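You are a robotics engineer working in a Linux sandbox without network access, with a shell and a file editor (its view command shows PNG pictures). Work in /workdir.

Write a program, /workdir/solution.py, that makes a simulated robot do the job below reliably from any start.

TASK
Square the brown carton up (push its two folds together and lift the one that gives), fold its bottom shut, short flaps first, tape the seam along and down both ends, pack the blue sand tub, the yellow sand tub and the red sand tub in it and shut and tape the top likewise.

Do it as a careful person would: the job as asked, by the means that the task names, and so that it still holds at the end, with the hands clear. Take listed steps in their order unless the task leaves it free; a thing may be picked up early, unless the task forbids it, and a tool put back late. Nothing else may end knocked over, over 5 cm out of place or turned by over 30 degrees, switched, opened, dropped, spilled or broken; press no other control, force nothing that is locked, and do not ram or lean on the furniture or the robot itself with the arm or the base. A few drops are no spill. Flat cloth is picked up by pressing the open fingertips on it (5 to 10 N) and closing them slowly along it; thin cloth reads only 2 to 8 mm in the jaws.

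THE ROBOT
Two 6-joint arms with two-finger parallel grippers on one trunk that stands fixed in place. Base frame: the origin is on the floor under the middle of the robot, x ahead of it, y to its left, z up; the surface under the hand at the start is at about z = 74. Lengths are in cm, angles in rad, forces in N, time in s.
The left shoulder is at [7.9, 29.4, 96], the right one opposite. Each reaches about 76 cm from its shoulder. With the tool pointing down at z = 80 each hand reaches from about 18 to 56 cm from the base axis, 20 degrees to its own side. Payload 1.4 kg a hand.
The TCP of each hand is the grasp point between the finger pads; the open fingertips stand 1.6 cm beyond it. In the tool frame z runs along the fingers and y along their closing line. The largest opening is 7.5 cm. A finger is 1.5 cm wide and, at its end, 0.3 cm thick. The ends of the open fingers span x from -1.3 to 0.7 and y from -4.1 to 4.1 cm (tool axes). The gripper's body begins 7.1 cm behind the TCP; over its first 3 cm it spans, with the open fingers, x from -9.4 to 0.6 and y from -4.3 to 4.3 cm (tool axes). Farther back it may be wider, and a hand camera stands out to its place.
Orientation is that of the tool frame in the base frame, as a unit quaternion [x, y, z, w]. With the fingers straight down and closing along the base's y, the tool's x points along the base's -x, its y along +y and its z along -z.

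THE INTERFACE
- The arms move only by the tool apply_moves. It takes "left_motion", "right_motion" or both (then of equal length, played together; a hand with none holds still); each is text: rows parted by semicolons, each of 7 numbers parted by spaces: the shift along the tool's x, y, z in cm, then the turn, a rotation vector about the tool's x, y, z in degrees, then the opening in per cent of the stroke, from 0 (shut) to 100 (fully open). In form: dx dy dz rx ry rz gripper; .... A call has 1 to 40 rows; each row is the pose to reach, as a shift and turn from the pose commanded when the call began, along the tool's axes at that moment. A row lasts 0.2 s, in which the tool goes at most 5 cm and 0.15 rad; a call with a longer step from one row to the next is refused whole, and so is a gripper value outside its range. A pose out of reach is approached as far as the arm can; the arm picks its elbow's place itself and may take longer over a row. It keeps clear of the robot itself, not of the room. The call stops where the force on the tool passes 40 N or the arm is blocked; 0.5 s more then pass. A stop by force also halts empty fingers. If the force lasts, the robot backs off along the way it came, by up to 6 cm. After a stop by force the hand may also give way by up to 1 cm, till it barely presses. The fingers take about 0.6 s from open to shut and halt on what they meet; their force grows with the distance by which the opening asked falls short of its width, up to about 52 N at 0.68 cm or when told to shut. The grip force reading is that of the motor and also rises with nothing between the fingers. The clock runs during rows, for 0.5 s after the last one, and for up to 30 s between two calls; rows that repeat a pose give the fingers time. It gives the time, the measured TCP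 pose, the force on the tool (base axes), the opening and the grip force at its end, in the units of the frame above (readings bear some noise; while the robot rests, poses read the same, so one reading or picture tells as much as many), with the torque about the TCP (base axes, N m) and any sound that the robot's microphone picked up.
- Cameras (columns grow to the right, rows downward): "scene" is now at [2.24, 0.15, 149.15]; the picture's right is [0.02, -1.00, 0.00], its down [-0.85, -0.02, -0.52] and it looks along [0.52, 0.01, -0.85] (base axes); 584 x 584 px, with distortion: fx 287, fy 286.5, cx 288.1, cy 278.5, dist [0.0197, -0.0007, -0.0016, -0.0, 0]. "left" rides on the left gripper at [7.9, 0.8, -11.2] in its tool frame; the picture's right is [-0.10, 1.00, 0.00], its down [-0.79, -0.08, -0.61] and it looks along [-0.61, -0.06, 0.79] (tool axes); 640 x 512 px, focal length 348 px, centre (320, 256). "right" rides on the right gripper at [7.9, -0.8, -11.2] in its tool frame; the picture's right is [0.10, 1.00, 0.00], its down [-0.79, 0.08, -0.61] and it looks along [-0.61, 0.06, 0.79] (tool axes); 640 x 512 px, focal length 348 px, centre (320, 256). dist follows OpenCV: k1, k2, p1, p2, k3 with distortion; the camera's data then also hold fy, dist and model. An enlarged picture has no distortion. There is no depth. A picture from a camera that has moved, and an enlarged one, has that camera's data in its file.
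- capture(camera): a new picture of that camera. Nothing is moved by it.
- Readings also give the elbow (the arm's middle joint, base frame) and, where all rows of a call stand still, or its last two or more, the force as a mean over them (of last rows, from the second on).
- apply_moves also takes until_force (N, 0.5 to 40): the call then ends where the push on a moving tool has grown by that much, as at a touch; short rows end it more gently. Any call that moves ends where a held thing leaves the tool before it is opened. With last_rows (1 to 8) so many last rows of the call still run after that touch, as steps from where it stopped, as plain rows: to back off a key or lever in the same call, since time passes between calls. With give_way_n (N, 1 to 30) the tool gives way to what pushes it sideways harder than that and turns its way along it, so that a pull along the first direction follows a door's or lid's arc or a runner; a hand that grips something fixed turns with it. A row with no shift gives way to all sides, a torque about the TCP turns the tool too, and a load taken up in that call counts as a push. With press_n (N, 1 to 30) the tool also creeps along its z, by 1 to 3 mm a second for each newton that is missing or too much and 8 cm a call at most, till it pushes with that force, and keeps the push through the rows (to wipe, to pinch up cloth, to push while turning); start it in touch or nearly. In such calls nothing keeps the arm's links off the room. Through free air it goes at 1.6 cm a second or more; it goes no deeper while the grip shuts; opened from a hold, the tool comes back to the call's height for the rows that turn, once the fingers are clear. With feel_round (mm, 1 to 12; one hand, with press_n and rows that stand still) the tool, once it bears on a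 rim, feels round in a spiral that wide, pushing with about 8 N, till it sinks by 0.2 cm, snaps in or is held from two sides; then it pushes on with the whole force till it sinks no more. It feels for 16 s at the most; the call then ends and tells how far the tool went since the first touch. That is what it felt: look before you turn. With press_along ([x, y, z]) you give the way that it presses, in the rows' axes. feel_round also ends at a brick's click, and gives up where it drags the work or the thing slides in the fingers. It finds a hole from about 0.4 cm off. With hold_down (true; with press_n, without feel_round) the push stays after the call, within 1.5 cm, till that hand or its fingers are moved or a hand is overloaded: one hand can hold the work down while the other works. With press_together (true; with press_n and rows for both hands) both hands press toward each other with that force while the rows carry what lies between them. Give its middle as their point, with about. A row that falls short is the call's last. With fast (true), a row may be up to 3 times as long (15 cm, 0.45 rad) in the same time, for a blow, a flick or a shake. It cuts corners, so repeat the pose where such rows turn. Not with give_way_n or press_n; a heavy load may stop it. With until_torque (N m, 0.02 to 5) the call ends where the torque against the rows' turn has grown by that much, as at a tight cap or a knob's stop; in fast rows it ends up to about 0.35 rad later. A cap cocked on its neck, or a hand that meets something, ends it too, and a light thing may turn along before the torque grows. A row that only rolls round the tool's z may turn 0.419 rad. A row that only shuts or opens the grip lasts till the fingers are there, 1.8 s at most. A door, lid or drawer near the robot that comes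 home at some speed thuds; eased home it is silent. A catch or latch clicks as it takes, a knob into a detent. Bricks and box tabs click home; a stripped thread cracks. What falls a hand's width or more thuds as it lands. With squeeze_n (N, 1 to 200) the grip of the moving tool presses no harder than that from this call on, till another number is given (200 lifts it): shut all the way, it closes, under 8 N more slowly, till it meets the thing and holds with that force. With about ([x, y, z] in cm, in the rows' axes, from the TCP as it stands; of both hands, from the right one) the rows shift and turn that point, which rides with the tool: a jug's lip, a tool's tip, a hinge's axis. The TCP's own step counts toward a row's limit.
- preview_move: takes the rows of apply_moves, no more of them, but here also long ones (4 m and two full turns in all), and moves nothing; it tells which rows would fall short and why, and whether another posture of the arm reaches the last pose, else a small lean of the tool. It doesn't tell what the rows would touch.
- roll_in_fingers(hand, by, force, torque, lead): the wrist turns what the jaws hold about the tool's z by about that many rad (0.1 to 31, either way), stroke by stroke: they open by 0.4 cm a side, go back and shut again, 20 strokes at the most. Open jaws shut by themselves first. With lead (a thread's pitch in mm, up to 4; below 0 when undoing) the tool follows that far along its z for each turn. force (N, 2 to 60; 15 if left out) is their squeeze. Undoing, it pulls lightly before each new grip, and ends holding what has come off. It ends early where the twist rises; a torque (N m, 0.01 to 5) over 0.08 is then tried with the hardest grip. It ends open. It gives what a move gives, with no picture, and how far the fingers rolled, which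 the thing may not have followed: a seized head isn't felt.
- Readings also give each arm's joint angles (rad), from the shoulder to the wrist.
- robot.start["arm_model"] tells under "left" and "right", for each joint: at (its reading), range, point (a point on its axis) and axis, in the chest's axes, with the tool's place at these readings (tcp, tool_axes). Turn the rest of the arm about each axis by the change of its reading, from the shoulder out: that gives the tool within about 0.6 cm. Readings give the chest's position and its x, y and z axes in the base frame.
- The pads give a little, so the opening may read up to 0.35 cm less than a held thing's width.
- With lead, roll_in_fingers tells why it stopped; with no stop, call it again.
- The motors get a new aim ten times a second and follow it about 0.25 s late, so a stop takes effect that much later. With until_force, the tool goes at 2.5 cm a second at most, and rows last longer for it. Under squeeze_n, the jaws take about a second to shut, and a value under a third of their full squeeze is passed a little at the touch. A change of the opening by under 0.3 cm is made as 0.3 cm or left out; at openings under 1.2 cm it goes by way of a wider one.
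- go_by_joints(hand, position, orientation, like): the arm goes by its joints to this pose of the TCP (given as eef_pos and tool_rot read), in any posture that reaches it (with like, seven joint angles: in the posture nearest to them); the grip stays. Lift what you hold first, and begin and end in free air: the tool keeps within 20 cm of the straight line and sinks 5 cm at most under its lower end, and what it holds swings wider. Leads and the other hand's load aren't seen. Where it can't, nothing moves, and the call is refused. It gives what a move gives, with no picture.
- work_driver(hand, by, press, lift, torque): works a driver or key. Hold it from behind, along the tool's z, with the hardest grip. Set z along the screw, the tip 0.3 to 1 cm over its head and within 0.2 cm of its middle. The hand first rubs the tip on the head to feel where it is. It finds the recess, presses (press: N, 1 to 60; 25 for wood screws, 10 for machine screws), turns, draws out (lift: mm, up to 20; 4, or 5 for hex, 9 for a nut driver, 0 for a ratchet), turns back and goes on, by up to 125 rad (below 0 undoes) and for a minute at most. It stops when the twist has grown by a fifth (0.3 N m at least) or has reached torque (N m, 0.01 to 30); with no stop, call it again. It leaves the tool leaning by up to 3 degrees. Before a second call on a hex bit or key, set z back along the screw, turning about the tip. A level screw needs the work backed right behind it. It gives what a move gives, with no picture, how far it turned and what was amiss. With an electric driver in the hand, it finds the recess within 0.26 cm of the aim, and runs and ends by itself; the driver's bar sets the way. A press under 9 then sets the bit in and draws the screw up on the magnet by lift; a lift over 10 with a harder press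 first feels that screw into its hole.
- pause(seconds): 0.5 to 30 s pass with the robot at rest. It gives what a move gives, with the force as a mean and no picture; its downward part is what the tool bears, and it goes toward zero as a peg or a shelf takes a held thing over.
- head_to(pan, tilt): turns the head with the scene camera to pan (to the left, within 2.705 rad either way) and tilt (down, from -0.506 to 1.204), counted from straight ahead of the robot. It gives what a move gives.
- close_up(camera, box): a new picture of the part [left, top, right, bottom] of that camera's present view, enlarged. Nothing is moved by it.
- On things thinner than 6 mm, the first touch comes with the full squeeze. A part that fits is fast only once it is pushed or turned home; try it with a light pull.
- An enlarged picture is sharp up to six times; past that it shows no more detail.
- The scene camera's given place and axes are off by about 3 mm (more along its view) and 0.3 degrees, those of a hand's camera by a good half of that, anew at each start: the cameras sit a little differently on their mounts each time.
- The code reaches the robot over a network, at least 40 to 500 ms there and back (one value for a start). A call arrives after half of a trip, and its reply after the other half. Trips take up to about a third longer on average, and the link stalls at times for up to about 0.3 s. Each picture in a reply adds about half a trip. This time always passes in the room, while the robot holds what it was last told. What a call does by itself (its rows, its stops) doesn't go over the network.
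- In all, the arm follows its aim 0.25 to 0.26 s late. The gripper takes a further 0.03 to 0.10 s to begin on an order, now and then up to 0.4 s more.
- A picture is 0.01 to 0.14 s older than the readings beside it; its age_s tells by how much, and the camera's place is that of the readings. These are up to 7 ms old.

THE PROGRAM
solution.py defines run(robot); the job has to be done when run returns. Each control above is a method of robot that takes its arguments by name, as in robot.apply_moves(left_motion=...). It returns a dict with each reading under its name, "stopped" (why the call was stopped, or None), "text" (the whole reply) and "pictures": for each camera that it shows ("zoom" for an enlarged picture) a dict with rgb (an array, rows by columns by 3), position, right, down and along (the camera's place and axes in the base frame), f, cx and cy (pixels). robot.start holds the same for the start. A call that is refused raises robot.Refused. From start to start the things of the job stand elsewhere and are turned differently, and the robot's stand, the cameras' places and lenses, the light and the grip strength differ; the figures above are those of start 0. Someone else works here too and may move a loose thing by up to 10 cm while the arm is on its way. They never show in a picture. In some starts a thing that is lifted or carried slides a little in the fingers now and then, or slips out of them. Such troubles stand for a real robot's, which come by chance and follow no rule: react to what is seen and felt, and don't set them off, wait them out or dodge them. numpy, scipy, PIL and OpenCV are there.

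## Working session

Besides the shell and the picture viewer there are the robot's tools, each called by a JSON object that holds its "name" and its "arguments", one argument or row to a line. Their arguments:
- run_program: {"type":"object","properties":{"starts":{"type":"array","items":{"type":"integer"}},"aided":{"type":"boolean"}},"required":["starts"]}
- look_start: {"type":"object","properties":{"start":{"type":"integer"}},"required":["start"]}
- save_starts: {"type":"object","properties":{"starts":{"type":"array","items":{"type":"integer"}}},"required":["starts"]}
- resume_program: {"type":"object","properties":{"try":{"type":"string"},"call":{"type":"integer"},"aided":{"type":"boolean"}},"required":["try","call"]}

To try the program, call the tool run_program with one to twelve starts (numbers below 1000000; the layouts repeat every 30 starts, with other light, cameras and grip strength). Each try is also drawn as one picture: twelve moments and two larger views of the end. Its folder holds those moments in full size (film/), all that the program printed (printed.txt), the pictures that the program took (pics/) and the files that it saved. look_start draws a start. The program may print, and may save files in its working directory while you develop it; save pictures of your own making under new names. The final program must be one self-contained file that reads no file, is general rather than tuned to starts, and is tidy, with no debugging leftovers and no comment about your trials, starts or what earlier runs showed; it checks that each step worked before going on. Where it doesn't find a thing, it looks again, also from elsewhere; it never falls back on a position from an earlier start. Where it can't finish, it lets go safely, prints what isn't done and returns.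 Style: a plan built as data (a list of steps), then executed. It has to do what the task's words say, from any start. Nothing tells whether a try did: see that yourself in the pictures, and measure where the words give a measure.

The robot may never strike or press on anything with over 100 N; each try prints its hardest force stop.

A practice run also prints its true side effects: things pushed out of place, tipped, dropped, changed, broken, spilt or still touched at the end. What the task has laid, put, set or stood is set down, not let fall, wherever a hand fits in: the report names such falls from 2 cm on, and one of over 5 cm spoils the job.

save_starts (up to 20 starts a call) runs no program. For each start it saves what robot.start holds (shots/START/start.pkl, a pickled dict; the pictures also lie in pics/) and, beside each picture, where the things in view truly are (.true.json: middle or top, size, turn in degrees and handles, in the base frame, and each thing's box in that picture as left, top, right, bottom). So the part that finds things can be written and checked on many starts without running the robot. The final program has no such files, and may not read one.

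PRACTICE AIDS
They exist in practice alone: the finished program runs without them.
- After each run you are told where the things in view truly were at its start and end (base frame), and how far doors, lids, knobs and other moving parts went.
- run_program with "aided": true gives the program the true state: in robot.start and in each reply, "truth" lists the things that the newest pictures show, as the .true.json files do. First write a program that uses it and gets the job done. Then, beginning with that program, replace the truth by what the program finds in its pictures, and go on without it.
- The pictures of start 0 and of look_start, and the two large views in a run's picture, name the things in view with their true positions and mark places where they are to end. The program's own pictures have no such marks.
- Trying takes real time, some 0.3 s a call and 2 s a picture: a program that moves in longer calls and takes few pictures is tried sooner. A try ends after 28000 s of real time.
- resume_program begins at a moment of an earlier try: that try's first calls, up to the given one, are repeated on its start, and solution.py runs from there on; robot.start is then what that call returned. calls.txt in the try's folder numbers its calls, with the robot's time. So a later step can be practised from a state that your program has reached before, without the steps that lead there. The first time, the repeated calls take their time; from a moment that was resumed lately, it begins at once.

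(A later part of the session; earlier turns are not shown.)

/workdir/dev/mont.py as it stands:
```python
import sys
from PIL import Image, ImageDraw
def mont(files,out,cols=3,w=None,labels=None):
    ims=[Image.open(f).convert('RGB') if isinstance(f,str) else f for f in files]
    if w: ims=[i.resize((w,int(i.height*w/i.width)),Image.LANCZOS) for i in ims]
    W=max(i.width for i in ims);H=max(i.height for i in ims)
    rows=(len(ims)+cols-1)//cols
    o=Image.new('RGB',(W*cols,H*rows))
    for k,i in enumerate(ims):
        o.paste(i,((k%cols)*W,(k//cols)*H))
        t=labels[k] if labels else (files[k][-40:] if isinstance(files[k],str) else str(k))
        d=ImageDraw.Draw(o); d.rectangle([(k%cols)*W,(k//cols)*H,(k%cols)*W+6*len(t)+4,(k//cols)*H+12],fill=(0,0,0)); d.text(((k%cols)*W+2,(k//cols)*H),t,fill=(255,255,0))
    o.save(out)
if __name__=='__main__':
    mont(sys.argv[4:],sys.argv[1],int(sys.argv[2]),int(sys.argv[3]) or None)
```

{"name": "resume_program", "arguments": {
  "try": "057_start28",
  "call": 300,
  "aided": true
}}

```text
start 28: the program ran to its end; ended at 1131 s after 100 calls; force stops 0; side effects: sand carton front top is still touched; tape gun is still touched; picture: runs/058_start28/film.png
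truly, at the start (base frame, cm): brown carton middle [51.5, -16.0, 74.2], turned -90.0 degrees; blue sand tub middle [49.5, 13.7, 76.5], turned -109.0 degrees; brown carton inside top [47.0, -16.0, 81.8], turned -90.0 degrees; yellow sand tub middle [52.3, 4.3, 76.5], turned -71.0 degrees; red sand tub middle [58.5, 12.0, 76.5], turned -102.0 degrees; brown carton left bottom flap middle [43.0, -12.5, 74.8], turned to 0.0 degrees (shut 90.0, open 0.0); brown carton front bottom flap middle [42.6, -16.0, 74.2], turned to 0.0 degrees (shut 90.0, open 0.0); brown carton back bottom flap middle [42.6, -31.0, 75.1], turned to 0.0 degrees (shut 90.0, open 0.0); brown carton left wall middle [51.5, -12.5, 74.8], turned to 2.0 degrees (shut 90.0, open 0.0); brown carton back wall middle [51.5, -31.0, 75.1], turned to 178.0 degrees (shut 90.0, open 0.0); brown carton left top flap middle [60.0, -12.5, 74.8], turned to 0.0 degrees (shut 90.0, open 0.0); brown carton front top flap middle [60.4, -16.0, 74.2], turned to 0.0 degrees (shut 90.0, open 0.0); folded yellow t-shirt middle [51.8, 35.8, 77.1], turned -89.0 degrees; folded yellow t-shirt middle [52.9, 35.1, 75.0], turned -91.0 degrees; brown carton back top flap middle [60.4, -31.0, 75.1], turned to 0.0 degrees (shut 90.0, open 0.0); order tray middle [53.5, 9.0, 74.6], turned -90.0 degrees
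truly, at the end (base frame, cm): brown carton middle [54.6, -17.2, 79.2], turned -58.0 degrees; brown carton left top flap middle [44.3, -15.1, 83.9], turned to 89.9 degrees (shut 90.0, open 0.0); brown carton front top flap middle [51.4, -19.2, 84.3], turned to 90.2 degrees (shut 90.0, open 0.0); red tape gun middle [35.6, -0.8, 97.1], turned -57.0 degrees; brown carton left wall middle [42.2, -11.9, 79.2], turned to 89.4 degrees (shut 90.0, open 0.0); brown carton back top flap middle [44.9, -23.5, 84.3], turned to 90.2 degrees (shut 90.0, open 0.0); brown carton right top flap middle [52.0, -27.6, 83.9], turned to 89.9 degrees (shut 90.0, open 0.0); brown carton back wall middle [41.7, -25.5, 79.2], turned to 90.6 degrees (shut 90.0, open 0.0); brown carton right wall middle [54.1, -30.8, 79.2], turned to 89.4 degrees (shut 90.0, open 0.0); order tray middle [53.5, 9.0, 74.6], turned -90.0 degrees; green fabric paint middle [78.0, -37.0, 77.9], turned -90.0 degrees; folded yellow t-shirt middle [51.8, 35.8, 77.1], turned -89.0 degrees; folded yellow t-shirt middle [52.9, 35.1, 75.0], turned -91.0 degrees; candelabra leaflet middle [94.4, -20.5, 87.3], turned -90.0 degrees
truly, parts that move: brown carton left bottom flap turns from 90 (shut) to 0 (open) degrees: 0 at the start, 0 to 89.8 on the way, 89.7 at the end; brown carton front bottom flap turns from 90 (shut) to 0 (open) degrees: 0 at the start, 0 to 90.1 on the way, 90 at the end; brown carton back bottom flap turns from 90 (shut) to 0 (open) degrees: 0 at the start, 0 to 90 on the way, 90 at the end; brown carton left wall turns from 90 (shut) to 0 (open) degrees: 2 at the start, 2 to 89.4 on the way, 89.4 at the end; brown carton back wall turns from 90 (shut) to 0 (open) degrees: 178 at the start, 90.6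 to 178 on the way, 90.6 at the end; brown carton left top flap turns from 90 (shut) to 0 (open) degrees: 0 at the start, 0 to 130 on the way, 89.9 at the end; brown carton front top flap turns from 90 (shut) to 0 (open) degrees: 0 at the start, -5.2 to 90.3 on the way, 90.2 at the end; brown carton back top flap turns from 90 (shut) to 0 (open) degrees: 0 at the start, -11.4 to 90.3 on the way, 90.2 at the end
```

```bash
cd /workdir && D=$(ls -d runs/* | tail -1); cut -c1-130 $D/log.txt | grep -v '^t[0-9]* [lr] (\|^MARK' | sed 's/ extra.*//' | head -80;  ./py dev/mont.py tmp/m.png 4 330 $(ls $D/pics/*zoom.png | tail -n +2| head -16)
```

```text
== tuck
   CARTON (46.0 -20.1 79.2) yaw 88 roll -0 pitch 0 a 89 cost 0.01 6
   ANG Btf=-11 Bw=91 rbf=90 rtf=78 rw=89 [53.7, -20.3, 79.2] -92.0 90
   ANG Btf=2 Bw=91 fbf=90 ftf=-5 ltf=104 lw=89 rbf=90 rtf=106 rw=89 [53.9, -20.3, 79.2] -93.0 90
   ANG Bbf=90 Btf=27 Bw=91 fbf=90 ftf=-5 ltf=105 lw=89 rbf=90 rtf=107 rw=89 [54.1, -20.4, 79.2] -93.0 90
   ANG Bbf=90 Btf=27 Bw=91 fbf=90 ftf=-5 ltf=82 lw=89 rbf=90 rtf=86 rw=89 [54.1, -20.4, 79.2] -93.0 90
   F 82 86 28 2 miss (-0.2 0.3 -0.4) (-1.1 0.2 -0.7)
   F 82 86 28 11 miss (-0.2 0.2 -0.4) (-0.6 0.1 -0.7)
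   F 82 86 28 13 miss (-0.1 -0.0 -0.3) (-0.6 0.2 -0.8)
   F 82 86 28 16 miss (0.1 -0.1 -0.3) (-0.8 0.3 -0.8)
   F 83 86 31 20 miss (0.1 -0.2 -0.2) (-1.3 0.4 -1.0)
   F 89 89 43 75 miss (-0.1 -0.2 -0.2) (3.3 -0.5 2.4)
   F 89 89 54 78 miss (-0.2 -0.1 -0.1) (2.3 -0.5 1.9)
   F 89 89 65 79 miss (-0.3 0.1 0.0) (1.5 -0.4 1.2)
== long2
   CARTON (45.7 -20.2 79.2) yaw 84 roll 0 pitch -0 a 89 cost 0.02 8
   ANG Bbf=90 Btf=34 Bw=91 ftf=46 rbf=90 rtf=86 rw=89 [53.3, -21.0, 79.2] -96.0 90
   F 88 87 40 58 miss (-2.5 -0.9 -0.6) (2.3 -0.8 1.4)
   F 88 88 45 60 miss (-2.0 -0.8 -0.6) (1.8 -0.5 1.1)
   F 89 88 57 71 miss (-1.5 -0.8 0.3) (2.1 -0.3 1.5)
   F 89 89 61 76 miss (-0.9 -0.8 0.0) (1.9 -0.3 1.4)
   F 89 89 79 84 miss (-0.4 -0.6 1.0) (1.4 0.0 1.4)
   F 90 90 88 90 miss (0.3 -0.5 0.9) (1.0 0.2 1.3)
   F 90 90 90 90 miss (0.5 -0.2 0.1) (0.8 0.2 0.3)
   F 90 90 90 90 miss (0.4 0.4 -0.2) (0.8 0.2 0.0)
   ANG Bbf=90 Btf=90 Bw=91 ftf=90 ltf=90 lw=89 rbf=90 rtf=90 rw=89 [53.3, -21.0, 79.2] -96.0 90
== turn2
   CARTON (46.4 -19.9 79.2) yaw 81 roll 0 pitch -0 a 89 cost 0.01 7
   ANG Bbf=90 Btf=53 Bw=91 ftf=53 rtf=88 rw=89 [54.0, -21.1, 79.2] -99.0 90
   CARTON (46.5 -19.5 79.2) yaw 80 roll -0 pitch -0 a 89 cost 0.02 9
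   CARTON (48.1 -21.4 79.2) yaw 122 roll 0 pitch -0 a 89 cost 0.04 9
== gun2
   CARTON (48.1 -21.4 79.2) yaw 122 roll 0 pitch 0 a 89 cost 0.02 6
   ANG Btf=53 Bw=91 ltf=88 rtf=88 rw=89 [54.5, -17.2, 79.2] -58.0 90
== hold2
   ANG Btf=90 Bw=91 fbf=90 ftf=90 ltf=90 lw=89 rbf=90 rtf=90 rw=89 [54.6, -17.2, 79.2] -58.0 90
   CARTON (48.1 -21.4 79.2) yaw 122 roll 0 pitch 0 a 89 cost 0.03 10
   ANG Btf=90 Bw=91 fbf=90 ftf=90 ltf=90 lw=89 rbf=90 rtf=90 rw=89 [54.6, -17.2, 79.2] -58.0 90
== start2
   GUN true-model s -0.7 n 0.2 z 0.0 96.0 91
t1088 (-1.8 -6.5 0.0 2.5) -> s -0.29 z -6.46 n -0.35 
t1089 (-0.3 -6.5 0.0 3.8) -> s -0.07 z -6.43 n -0.02 rip
t1090 (-0.1 -2.0 0.0 3.8) -> s -0.07 z -2.35 n -0.13 ripsnap, rip
t1092 (-0.1 -1.5 0.0 3.8) -> s -0.04 z -1.96 n -0.10 ripsnap, rip
t1092 (-0.1 -1.1 0.0 3.8) -> s -0.07 z -1.44 n -0.09 ripsnap, rip
t1094 (-0.1 -0.7 0.0 3.8) -> s -0.07 z -1.06 n -0.02 ripsnap, rip
t1094 (-0.1 -0.3 0.0 3.8) -> s -0.04 z -0.63 n 0.01 ripsnap, rip
t1096 (-0.1 0.1 0.0 3.8) -> s 0.80 z 0.33 n 0.29  ripsnap, riprip
t1097 (1.9 0.9 0.0 0.0 6.0) -> s 2.39 z 0.54 n -0.27  ripsnap, riprip
t1100 (8.4 0.5 0.0 0.5 6.0) -> s 7.73 z 0.58 n 0.12  snap, ripriprip
   ANG Bbf=90 Btf=90 Bw=91 fbf=90 ftf=90 ltf=90 lw=89 rbf=90 rtf=90 rw=89 [54.6, -17.2, 79.2] -58.0 90
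== anchor2
   ANG Bbf=90 Btf=90 Bw=91 fbf=90 ftf=90 ltf=90 lw=89 rbf=90 rtf=90 rw=89 [54.6, -17.2, 79.2] -58.0 90
== end2
t1111 (12.2 0.6 -18.3 0.3 6.0) -> s 12.24 z 0.33 n -0.18 ripriprip
t1112 (16.5 0.3 -36.7 0.3 6.0) -> s 16.65 z 0.11 n -0.33 ripriprip
t1114 (20.8 0.1 -55.0 0.3 6.0) -> s 20.57 z -0.00 n -0.36 ripriprip
   ANG Bbf=90 Btf=90 Bw=91 fbf=90 ftf=90 lbf=90 ltf=90 lw=89 rbf=90 rtf=90 rw=89 [54.6, -17.2, 79.2] -58.0 90
   GUN true-model s 0.0 n 0.3 z 0.7 -57.0 90
t1116 (21.3 -0.0 -55.0 0.0 4.5) -> s 20.70 z 0.00 n -0.42 ripriprip
t1117 (21.8 -0.0 -55.0 0.0 4.5) -> s 21.25 z 0.00 n -0.35 ripriprip
t1118 (22.3 -0.0 -55.0 0.0 4.5) -> s 21.79 z -0.01 n -0.35 ripriprip
t1119 (22.8 -0.0 -55.0 0.0 4.5) -> s 22.26 z 0.03 n -0.32 ripriprip
t1120 (23.3 -0.0 -55.0 0.0 4.5) -> s 24.12 z -1.24 n -0.13 ripriprip
t1122 (24.1 -2.0 -55.0 -2.5 0.0) -> s 23.69 z -1.91 n -0.47 ripriprip
t1123 (23.7 -2.0 -55.0 -3.8 0.0) -> s 23.56 z -1.89 n -0.36 ripriprip
t1125 (23.6 -7.7 -55.0 -3.8) -> s 23.63 z -7.31 n -0.07 eard: riprip, snap, rip
   ANG Bbf=90 Btf=90 Bw=91 fbf=90 ftf=90 lbf=90 ltf=90 lw=89 rbf=90 rtf=90 rw=89 [54.6, -17.2, 79.2] -58.0 90
   GUN true-model s 0.5 n 0.4 z 0.5 -56.0 91
t1126 (23.6 -7.7 -46.0 -3.8) -> s 23.74 z -7.46 n 0.33 rip
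t1127 (23.6 -7.7 -41.0 -3.8) -> s 23.81 z -7.36 n 0.48 snap
TROUBLE a move was stopped: out of reach [('end_strip', 1146), ('go', 1076), ('move', 295), ('play', 349)]
   ANG Bbf=90 Btf=90 Bw=91 fbf=90 ftf=90 lbf=90 ltf=90 lw=89 rbf=90 rtf=90 rw=89 [54.6, -17.2, 79.2] -58.0 90
```

View /workdir/tmp/m.png

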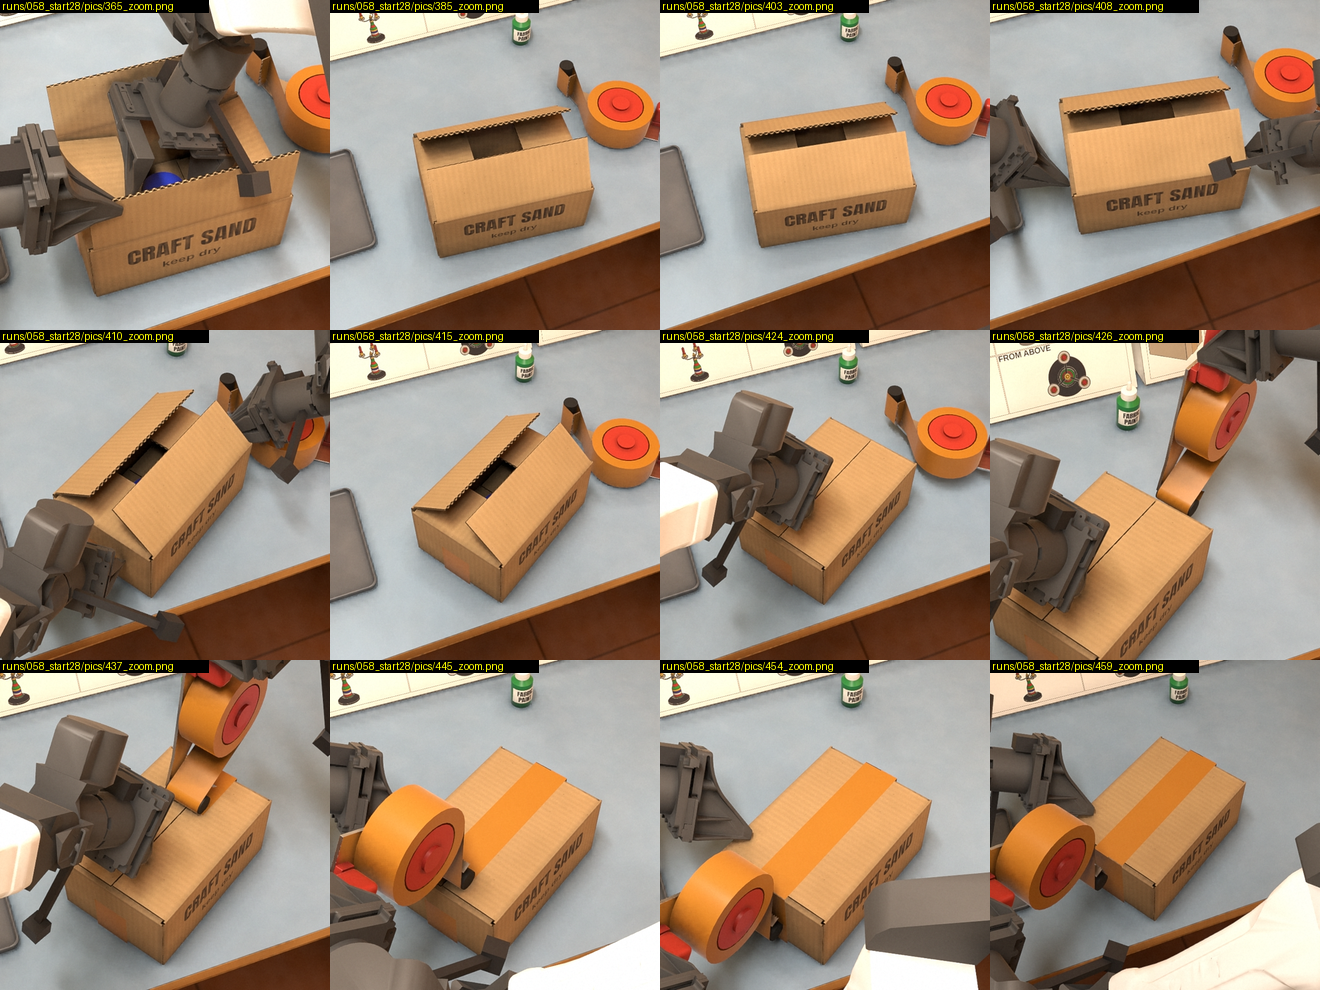

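```bash
cd /workdir && ls && wc -l src/*
```

```text
__pycache__
dev
pics
py
runs
shots
solution.py
src
start0
tmp
  413 src/a_base.py
   46 src/b_things.py
  309 src/d_carton.py
   86 src/dev.py
  126 src/e_pack.py
  168 src/e_tape.py
  114 src/t_truth.py
   27 src/z_dev.py
 1289 total
```

```bash
cd /workdir && cat src/a_base.py
```

```text
"""Erect a flat carton, tape its bottom, pack three sand tubs, and tape its top.

Lengths are in cm, forces in N, and angles in degrees except for joint angles.
"""
import math
from collections import namedtuple
from functools import partial

import cv2
import numpy as np
from scipy import ndimage
from scipy.optimize import least_squares
from scipy.spatial.transform import Rotation

X, Y, Z = np.eye(3)
HANDS = ('left', 'right')
TABLE = 74.0
STROKE = 7.5


class Trouble(Exception):
    """A step could not be done, or did not have its effect."""


# ---------------------------------------------------------------- geometry

def vec(*values):
    return np.array(values, float)


def norm(v):
    return float(np.linalg.norm(v))


def unit(v):
    return np.asarray(v, float) / norm(v)


def cos(deg):
    return math.cos(math.radians(deg))


def sin(deg):
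    return math.sin(math.radians(deg))


def toward(deg):
    return vec(cos(deg), sin(deg), 0)


def heading(v):
    return math.degrees(math.atan2(v[1], v[0]))


def wrap(deg, period=360):
    return (deg + period / 2) % period - period / 2


def level(p, z):
    return vec(p[0], p[1], z)


def turn(axis, deg):
    return Rotation.from_rotvec(unit(axis) * math.radians(deg)).as_matrix()


def rotvec(R):
    return Rotation.from_matrix(R).as_rotvec()


def blend(R0, R1, t):
    return R0 @ Rotation.from_rotvec(t * rotvec(R0.T @ R1)).as_matrix()


def frame(z, y):
    """Tool axes with the fingers along z, closing as nearly as can be along y."""
    z = unit(z)
    y = unit(y - z * np.dot(y, z))
    return np.column_stack([np.cross(y, z), y, z])


def lean(azimuth, tilt=0.0, roll=0.0):
    """Tool axes with the fingers tilted from straight down toward an azimuth."""
    return turn(Z, azimuth) @ turn(Y, -tilt) @ np.diag([-1.0, 1.0, -1.0]) @ turn(Z, roll)


class Block(namedtuple('Block', 'centre yaw half')):
    """An upright box that the arms keep clear of when they travel."""

    def gap(self, balls):
        d = np.abs((balls[:, :3] - self.centre) @ turn(Z, self.yaw)) - self.half
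        return np.linalg.norm(np.maximum(d, 0), axis=1) + np.minimum(d.max(1), 0) - balls[:, 3]


def ball_gap(a, b):
    return (np.linalg.norm(a[:, None, :3] - b[None, :, :3], axis=2) - a[:, None, 3] - b[None, :, 3]).min()


# ---------------------------------------------------------------- arms

TCP = vec(0, 0, 0)
TIP = vec(-0.3, 0, 1.6)
WRIST = vec(-4.4, 0, -16.6)
JOINT_STIFFNESS = vec(80, 80, 80, 10, 10, 10)
FINGER_BALLS = np.array([[-0.3, 0, 0.5, 1.1], [-1.2, 0, -2, 1.6], [-2.8, 0, -5, 2.4]])
HAND_BALLS = np.array([[x, y, -8.8, 2.6] for x in (-7.2, -4.4, -1.6) for y in (-2.6, 2.6)]
                      + [[-4.4, 0, -12.5, 3.4], [*WRIST, 3.6], [2, 0, -12.5, 1.2], [5, 0, -12.5, 1.2], [8.2, 0, -12, 1.9]])

Way = namedtuple('Way', 'p R grip force', defaults=(None, None, None, None))
Way.__doc__ = 'Where the working point goes, the tool axes, the opening (%) and the push; None keeps what it was.'
NO_PUSH = vec(0, 0, 0)


class Arm:
    """One arm: its kinematics, the error of its readings, and what it has been told."""

    def __init__(self, name, model, chest):
        self.name = name
        self.used = [i for i, axis in enumerate(model['axis']) if norm(axis) > 0.5]
        self.q0 = np.array(model['at'])[self.used]
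        self.low, self.high = np.array(model['range'])[self.used].T
        self.points = np.array(model['point'])[self.used] + chest
        self.axes = np.array([unit(model['axis'][i]) for i in self.used])
        self.skews = [np.cross(np.eye(3), axis) for axis in self.axes]
        self.p0 = np.array(model['tcp']) + chest
        self.R0 = Rotation.from_matrix(np.array(model['tool_axes']).T).as_matrix()
        self.dq, self.dp = np.zeros(6), np.zeros(3)
        self.point = TIP
        self.weight, self.weight_at, self.held = 0.0, TCP, np.zeros((0, 4))
        self.q = self.width = self.command = self.aim = self.grip = None
        self.force = NO_PUSH

    def chain(self, q):
        """The tool's pose, and each joint's point and axis, as the robot reckons them."""
        R, shift, points, axes = np.eye(3), np.zeros(3), [], []
        for K, axis, p, d in zip(self.skews, self.axes, self.points, q - self.q0):
            points.append(R @ p + shift)
            axes.append(R @ axis)
            step = np.eye(3) + math.sin(d) * K + (1 - math.cos(d)) * K @ K
            shift = shift + R @ (p - step @ p)
            R = R @ step
        return R @ self.p0 + shift, R @ self.R0, np.array(points), np.array(axes)

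    def fk(self, q):
        p, R = self.chain(q + self.dq)[:2]
        return p + self.dp, R

    def ik(self, p, R, q, true=True):
        """Joint angles for a TCP pose, and their margin to the limits (below 0: out of reach)."""
        dq, dp = (self.dq, self.dp) if true else (0, 0)
        for _ in range(40):
            p1, R1, points, axes = self.chain(q + dq)
            error = np.r_[(p - dp - p1) / 20, rotvec(R @ R1.T)]
            if np.abs(error).max() < 1e-4:
                break
            J = np.vstack([np.cross(axes, p1 - points).T / 20, axes.T])
            step = np.linalg.solve(J.T @ J + 1e-4 * np.eye(6), J.T @ error)
            q = np.clip(q + step * min(1, 0.4 / np.abs(step).max()), self.low, self.high)
        miss = np.abs(error).max()
        return q, (min((q - self.low).min(), (self.high - q).min()) if miss < 3e-3 else -miss)

    def solve(self, p, R):
        wrist = p + R @ WRIST - self.points[0]
        swing = self.axes[0][2] * math.atan2(wrist[1], wrist[0])
        seeds = [self.q] + [vec(swing, *rest, 1.57, roll) for roll in (0, -1.5, 1.5)
                            for rest in ((0.5, 1.6, 0.5), (0.3, 2.2, -0.8))]
        for seed in seeds:
            q, margin = self.ik(p, R, seed)
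            if margin > 0:
                break
        return q, margin

    def sag(self, q, force):
        """How far the soft joints yield while the tool carries its load and pushes with this force."""
        p, R, points, axes = self.chain(q + self.dq)
        torque = np.cross(p + R @ self.point - points, -force) + np.cross(p + R @ self.weight_at - points, -self.weight * Z)
        return (torque * axes).sum(1) / 100 / JOINT_STIFFNESS

    def balls(self, q, grip=None):
        """Spheres (x, y, z, radius) that cover the arm and what it holds."""
        p, R, points, axes = self.chain(q + self.dq)
        spread = vec(0, (self.grip if grip is None else grip) / 200 * STROKE, 0, 0)
        tool = np.vstack([FINGER_BALLS + spread, FINGER_BALLS - spread, HAND_BALLS, self.held])
        wrist, along = p + R @ WRIST, unit(points[3] - points[2])
        across = np.cross(axes[2], along)
        knee = points[2] + 6 * along + 5.5 * across * np.sign(across[2])
        parts = [np.c_[p + tool[:, :3] @ R.T, tool[:, 3]],
                 [[*(wrist + 6.3 * unit(points[4] - wrist)), 3.7], [*points[2], 6], [*(wrist + points[3]) / 2, 3.8]],
                 np.c_[np.linspace(knee, points[3], 7), np.full(7, 3.9)],
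                 np.c_[np.linspace(points[1], points[2], 7), np.full(7, 3.9)]]
        return np.vstack(parts) + np.r_[self.dp, 0]

    def at(self):
        """Where the working point is."""
        p, R = self.fk(self.q)
        return p + R @ self.point

    def goal(self):
        """Where the working point has been sent."""
        return self.aim[0] + self.aim[1] @ self.point


# ---------------------------------------------------------------- pictures

class View:
    """A picture with its camera."""

    def __init__(self, picture):
        self.rgb = np.asarray(picture['rgb'])
        self.p = np.array(picture['position'], float)
        self.R = np.array([picture['right'], picture['down'], picture['along']], float)
        self.K = np.array([[picture['f'], 0, picture['cx']], [0, picture.get('fy', picture['f']), picture['cy']], [0, 0, 1]], float)
        self.dist = np.array(picture.get('dist', np.zeros(5)), float)

    def pixel(self, points):
        c = (np.asarray(points, float) - self.p) @ self.R.T
        depth = np.maximum(c[..., 2], 0.5)
        x, y = c[..., 0] / depth, c[..., 1] / depth
        if self.dist.any():
            k1, k2, p1, p2, k3 = self.dist
            r2 = x * x + y * y
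            gain = 1 + r2 * (k1 + r2 * (k2 + r2 * k3))
            x, y = x * gain + 2 * p1 * x * y + p2 * (r2 + 2 * x * x), y * gain + p1 * (r2 + 2 * y * y) + 2 * p2 * x * y
        return np.stack([self.K[0, 0] * x + self.K[0, 2], self.K[1, 1] * y + self.K[1, 2]], -1)

    def ray(self, pixels):
        pixels = np.asarray(pixels, float)
        flat = cv2.undistortPoints(pixels.reshape(-1, 1, 2), self.K, self.dist).reshape(-1, 2)
        return (np.c_[flat, np.ones(len(flat))] @ self.R).reshape(pixels.shape[:-1] + (3,))

    def on_level(self, pixels, z):
        d = self.ray(pixels)
        return self.p + d * ((z - self.p[2]) / d[..., 2])[..., None]

    def scale(self, point):
        """Pixels per cm at a point."""
        return self.K[0, 0] / np.maximum((np.asarray(point) - self.p) @ self.R[2], 1)


# ---------------------------------------------------------------- the robot

class Rig:
    """Moves the arms in true coordinates, with pushes, and takes pictures."""

    def __init__(self, robot):
        self.robot = robot
        start = robot.start
        start = dev_start(start)  #DEV
        chest = np.array(start['chest position'], float)
        self.arms = {hand: Arm(hand, start['arm_model'][hand], chest) for hand in HANDS}
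        self.left, self.right = self.arms.values()
        self.blocks = {}
        self.scene = None
        self.sounds = ''
        self.read(start)
        for arm in self.arms.values():
            arm.grip = min(100.0, arm.width / STROKE * 100)
            self.settle(arm)

    def read(self, reply):
        dev_read(self, reply)  #DEV
        self.sounds += ''.join(line for line in reply.get('text', '').split('\n') if line.startswith('heard:'))
        for hand, arm in self.arms.items():
            if hand + '_eef_pos' in reply:
                pose = np.array(reply[hand + '_eef_pos'], float), Rotation.from_quat(reply[hand + '_tool_rot']).as_matrix()
                arm.q = arm.ik(*pose, np.array(reply[hand + '_joint angles'])[arm.used], true=False)[0]
                arm.width = reply[hand + '_width']
        return reply

    def heard(self):
        sounds, self.sounds = self.sounds, ''
        return sounds

    @staticmethod
    def settle(arm):
        """After a stop the arm is commanded to where it stands."""
        arm.command = arm.chain(arm.q)[:2]
        arm.force = NO_PUSH
        arm.aim = arm.fk(arm.q + arm.sag(arm.q, NO_PUSH))

    def move(self, left=None, right=None, step=3.0, swing=0.11, hold=0):
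        """Take one or both hands through waypoints, by so many cm and rad a row at most."""
        ways = {self.arms[hand]: [w] if isinstance(w, Way) else w for hand, w in zip(HANDS, (left, right)) if w is not None}
        last = {arm: Way(arm.goal(), arm.aim[1], arm.grip, arm.force) for arm in ways}
        rows = {arm: [] for arm in ways}
        for k in range(max(map(len, ways.values()))):
            ahead = {arm: Way(*(old if new is None else new for old, new in zip(last[arm], w[min(k, len(w) - 1)])))
                     for arm, w in ways.items()}
            count = max(self.row_count(arm, last[arm], ahead[arm], step, swing) for arm in ways)
            for arm in ways:
                a, b = last[arm], ahead[arm]
                rows[arm] += [Way(a.p + (b.p - a.p) * t, blend(a.R, b.R, t), b.grip, a.force + (b.force - a.force) * t)
                              for t in np.arange(1, count + 1) / count]
            last = ahead
        self.play({arm: self.commands(arm, r + r[-1:] * hold) for arm, r in rows.items()})

    def follow(self, left, right, slack=3.0):
        """Take both hands through waypoints against a load, making up at each for how far the soft arms fell short."""
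        extras = np.zeros((2, 3))
        DEV['quiet'] = 1  #DEV
        for ways in zip(left, right):
            self.move(*(way._replace(p=way.p + extra) for way, extra in zip(ways, extras)), step=1)
            misses = np.array([way.p - arm.at() for way, arm in zip(ways, self.arms.values())])
            dev_follow(misses, extras)  #DEV
            extras += 0.8 * misses
            extras /= np.maximum(1, np.linalg.norm(extras, axis=1, keepdims=True) / slack)
        DEV['quiet'] = 0  #DEV
        return np.linalg.norm(misses, axis=1).max()

    @staticmethod
    def row_count(arm, a, b, step, swing):
        push = norm(b.force - a.force)
        shift = max(norm(b.p - a.p) / step, norm(b.p - a.p - (b.R - a.R) @ arm.point) / 3.5)
        return max(1, math.ceil(max(shift + push / 2, norm(rotvec(a.R.T @ b.R)) / swing + push / 4) - 1e-6))

    @staticmethod
    def commands(arm, rows):
        """Each row with the pose that has to be commanded for it."""
        q, out = arm.q, []
        for row in rows:
            q, margin = arm.ik(row.p - row.R @ arm.point, row.R, q)
            if margin < -0.02:
                log('UNREACHABLE', arm.name, np.round(row.p, 1), np.round(q, 2), round(margin, 3))  #DEV
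                raise Trouble('the %s hand cannot reach its place' % arm.name)
            dev_row(arm, q, margin)  #DEV
            out.append((row, arm.chain(np.clip(q - arm.sag(q, row.force), arm.low + 0.01, arm.high - 0.01))[:2]))
        return out

    def play(self, plans):
        for first in range(0, len(next(iter(plans.values()))), 40):
            part = {arm: plan[first:first + 40] for arm, plan in plans.items()}
            motion = {}
            for arm, plan in part.items():
                p0, R0 = arm.command
                motion[arm.name + '_motion'] = ';'.join(
                    ' '.join('%.3f' % v for v in (*(R0.T @ (p - p0)), *np.degrees(rotvec(R0.T @ R)), row.grip))
                    for row, (p, R) in plan)
            try:
                reply = self.read(self.robot.apply_moves(**motion))
            except self.robot.Refused as refusal:
                raise Trouble('a move was refused: %s' % refusal) from None
            for arm, plan in part.items():
                row, arm.command = plan[-1]
                arm.aim, arm.grip, arm.force = (row.p - row.R @ arm.point, row.R), row.grip, row.force
            dev_moved(self, part, reply)  #DEV
            if reply['stopped'] or 'out of reach' in reply['text']:
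                for arm in part:
                    self.settle(arm)
                raise Trouble('a move was stopped: %s' % (reply['stopped'] or 'out of reach'))

    def clearance(self, arm, q, other, grip=None):
        balls = arm.balls(q, grip)
        return min([ball_gap(balls, other) - 1] + [block.gap(balls).min() for block in self.blocks.values()])

    def route(self, arm, end, grip):
        """Joint waypoints from where the arm is to the end, clear of the blocks and of the other arm."""
        start = arm.ik(*arm.aim, arm.q)[0]
        other = next(a.balls(a.q) for a in self.arms.values() if a is not arm)
        ends = [(arm.fk(q)[0], self.clearance(arm, q, other, grip)) for q in (start, end)]

        def steps(corners):
            return [q for a, b in zip(corners, corners[1:])
                    for q in np.linspace(a, b, 2 + int(np.abs((b - a) * (3, 3, 2.5, 1.5, 1.2, 1)).max() / 0.16))[1:]]

        def is_clear(q):
            p = arm.fk(q)[0]
            need = min([3.5] + [gap - 0.4 + 0.3 * max(0, norm(p - at) - 2) for at, gap in ends])
            return self.clearance(arm, q, other, grip) > need

        chance = np.random.default_rng(0)
        options = [[start, end]]
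        for spread in (0.15, 0.3, 0.5, 0.8):
            for _ in range(150):
                bend = chance.normal(0, spread, 6) * (0.5, 1, 1, 1, 0.5, 0.2) + chance.normal(0, spread / 4, (2, 6))
                via = start + np.outer((chance.uniform(0, 0.4), chance.uniform(0.6, 1)), end - start) + bend
                options.append([start, *np.clip(via, arm.low + 0.1, arm.high - 0.1), end])
        for corners in sorted(options, key=lambda c: np.linalg.norm(np.diff(c, axis=0), axis=1).sum()):
            path = steps(corners)
            if all(is_clear(q) for q in path[2::5]) and all(is_clear(q) for q in path):
                return path
        log('NO WAY', np.round(start, 2), np.round(end, 2), [(f1(p), round(g, 1)) for p, g in ends], [round(self.clearance(arm, q, other, grip), 1) for q in steps(options[0])])  #DEV
        raise Trouble('there is no free way for the %s hand' % arm.name)

    def travel(self, arm, way):
        """Take one hand through free air to a waypoint."""
        end, margin = arm.solve(way.p - way.R @ arm.point, way.R)
        if margin < -0.02:
            log('UNREACHABLE travel', arm.name, np.round(way.p, 1), np.round(end, 2), round(margin, 3))  #DEV
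            raise Trouble('the %s hand cannot reach its place' % arm.name)
        grip = arm.grip if way.grip is None else way.grip
        poses = [arm.fk(q) for q in self.route(arm, end, grip)]
        self.move(**{arm.name: [Way(p + R @ arm.point, R, grip, NO_PUSH) for p, R in poses]}, step=4.2, swing=0.135)

    def wait(self, seconds):
        self.read(self.robot.pause(seconds=seconds))

    def look(self, camera='scene'):
        view = View(self.read(self.robot.capture(camera=camera))['pictures'][camera])
        if camera == 'scene':
            self.scene = view
        return view

    def face(self, pan, tilt):
        self.read(self.robot.head_to(pan=pan, tilt=tilt))
        return self.look()

    def zoom(self, point, radius):
        """An enlarged picture of the scene within so many cm of a point."""
        height, width = self.scene.rgb.shape[:2]
        half = min(radius * self.scene.scale(point), min(height, width) / 2 - 1)
        u, v = np.clip(self.scene.pixel(point), half, (width - half, height - half))
        reply = self.robot.close_up(camera='scene', box=[int(u - half), int(v - half), int(u + half), int(v + half)])
        return View(self.read(reply)['pictures']['zoom'])
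```

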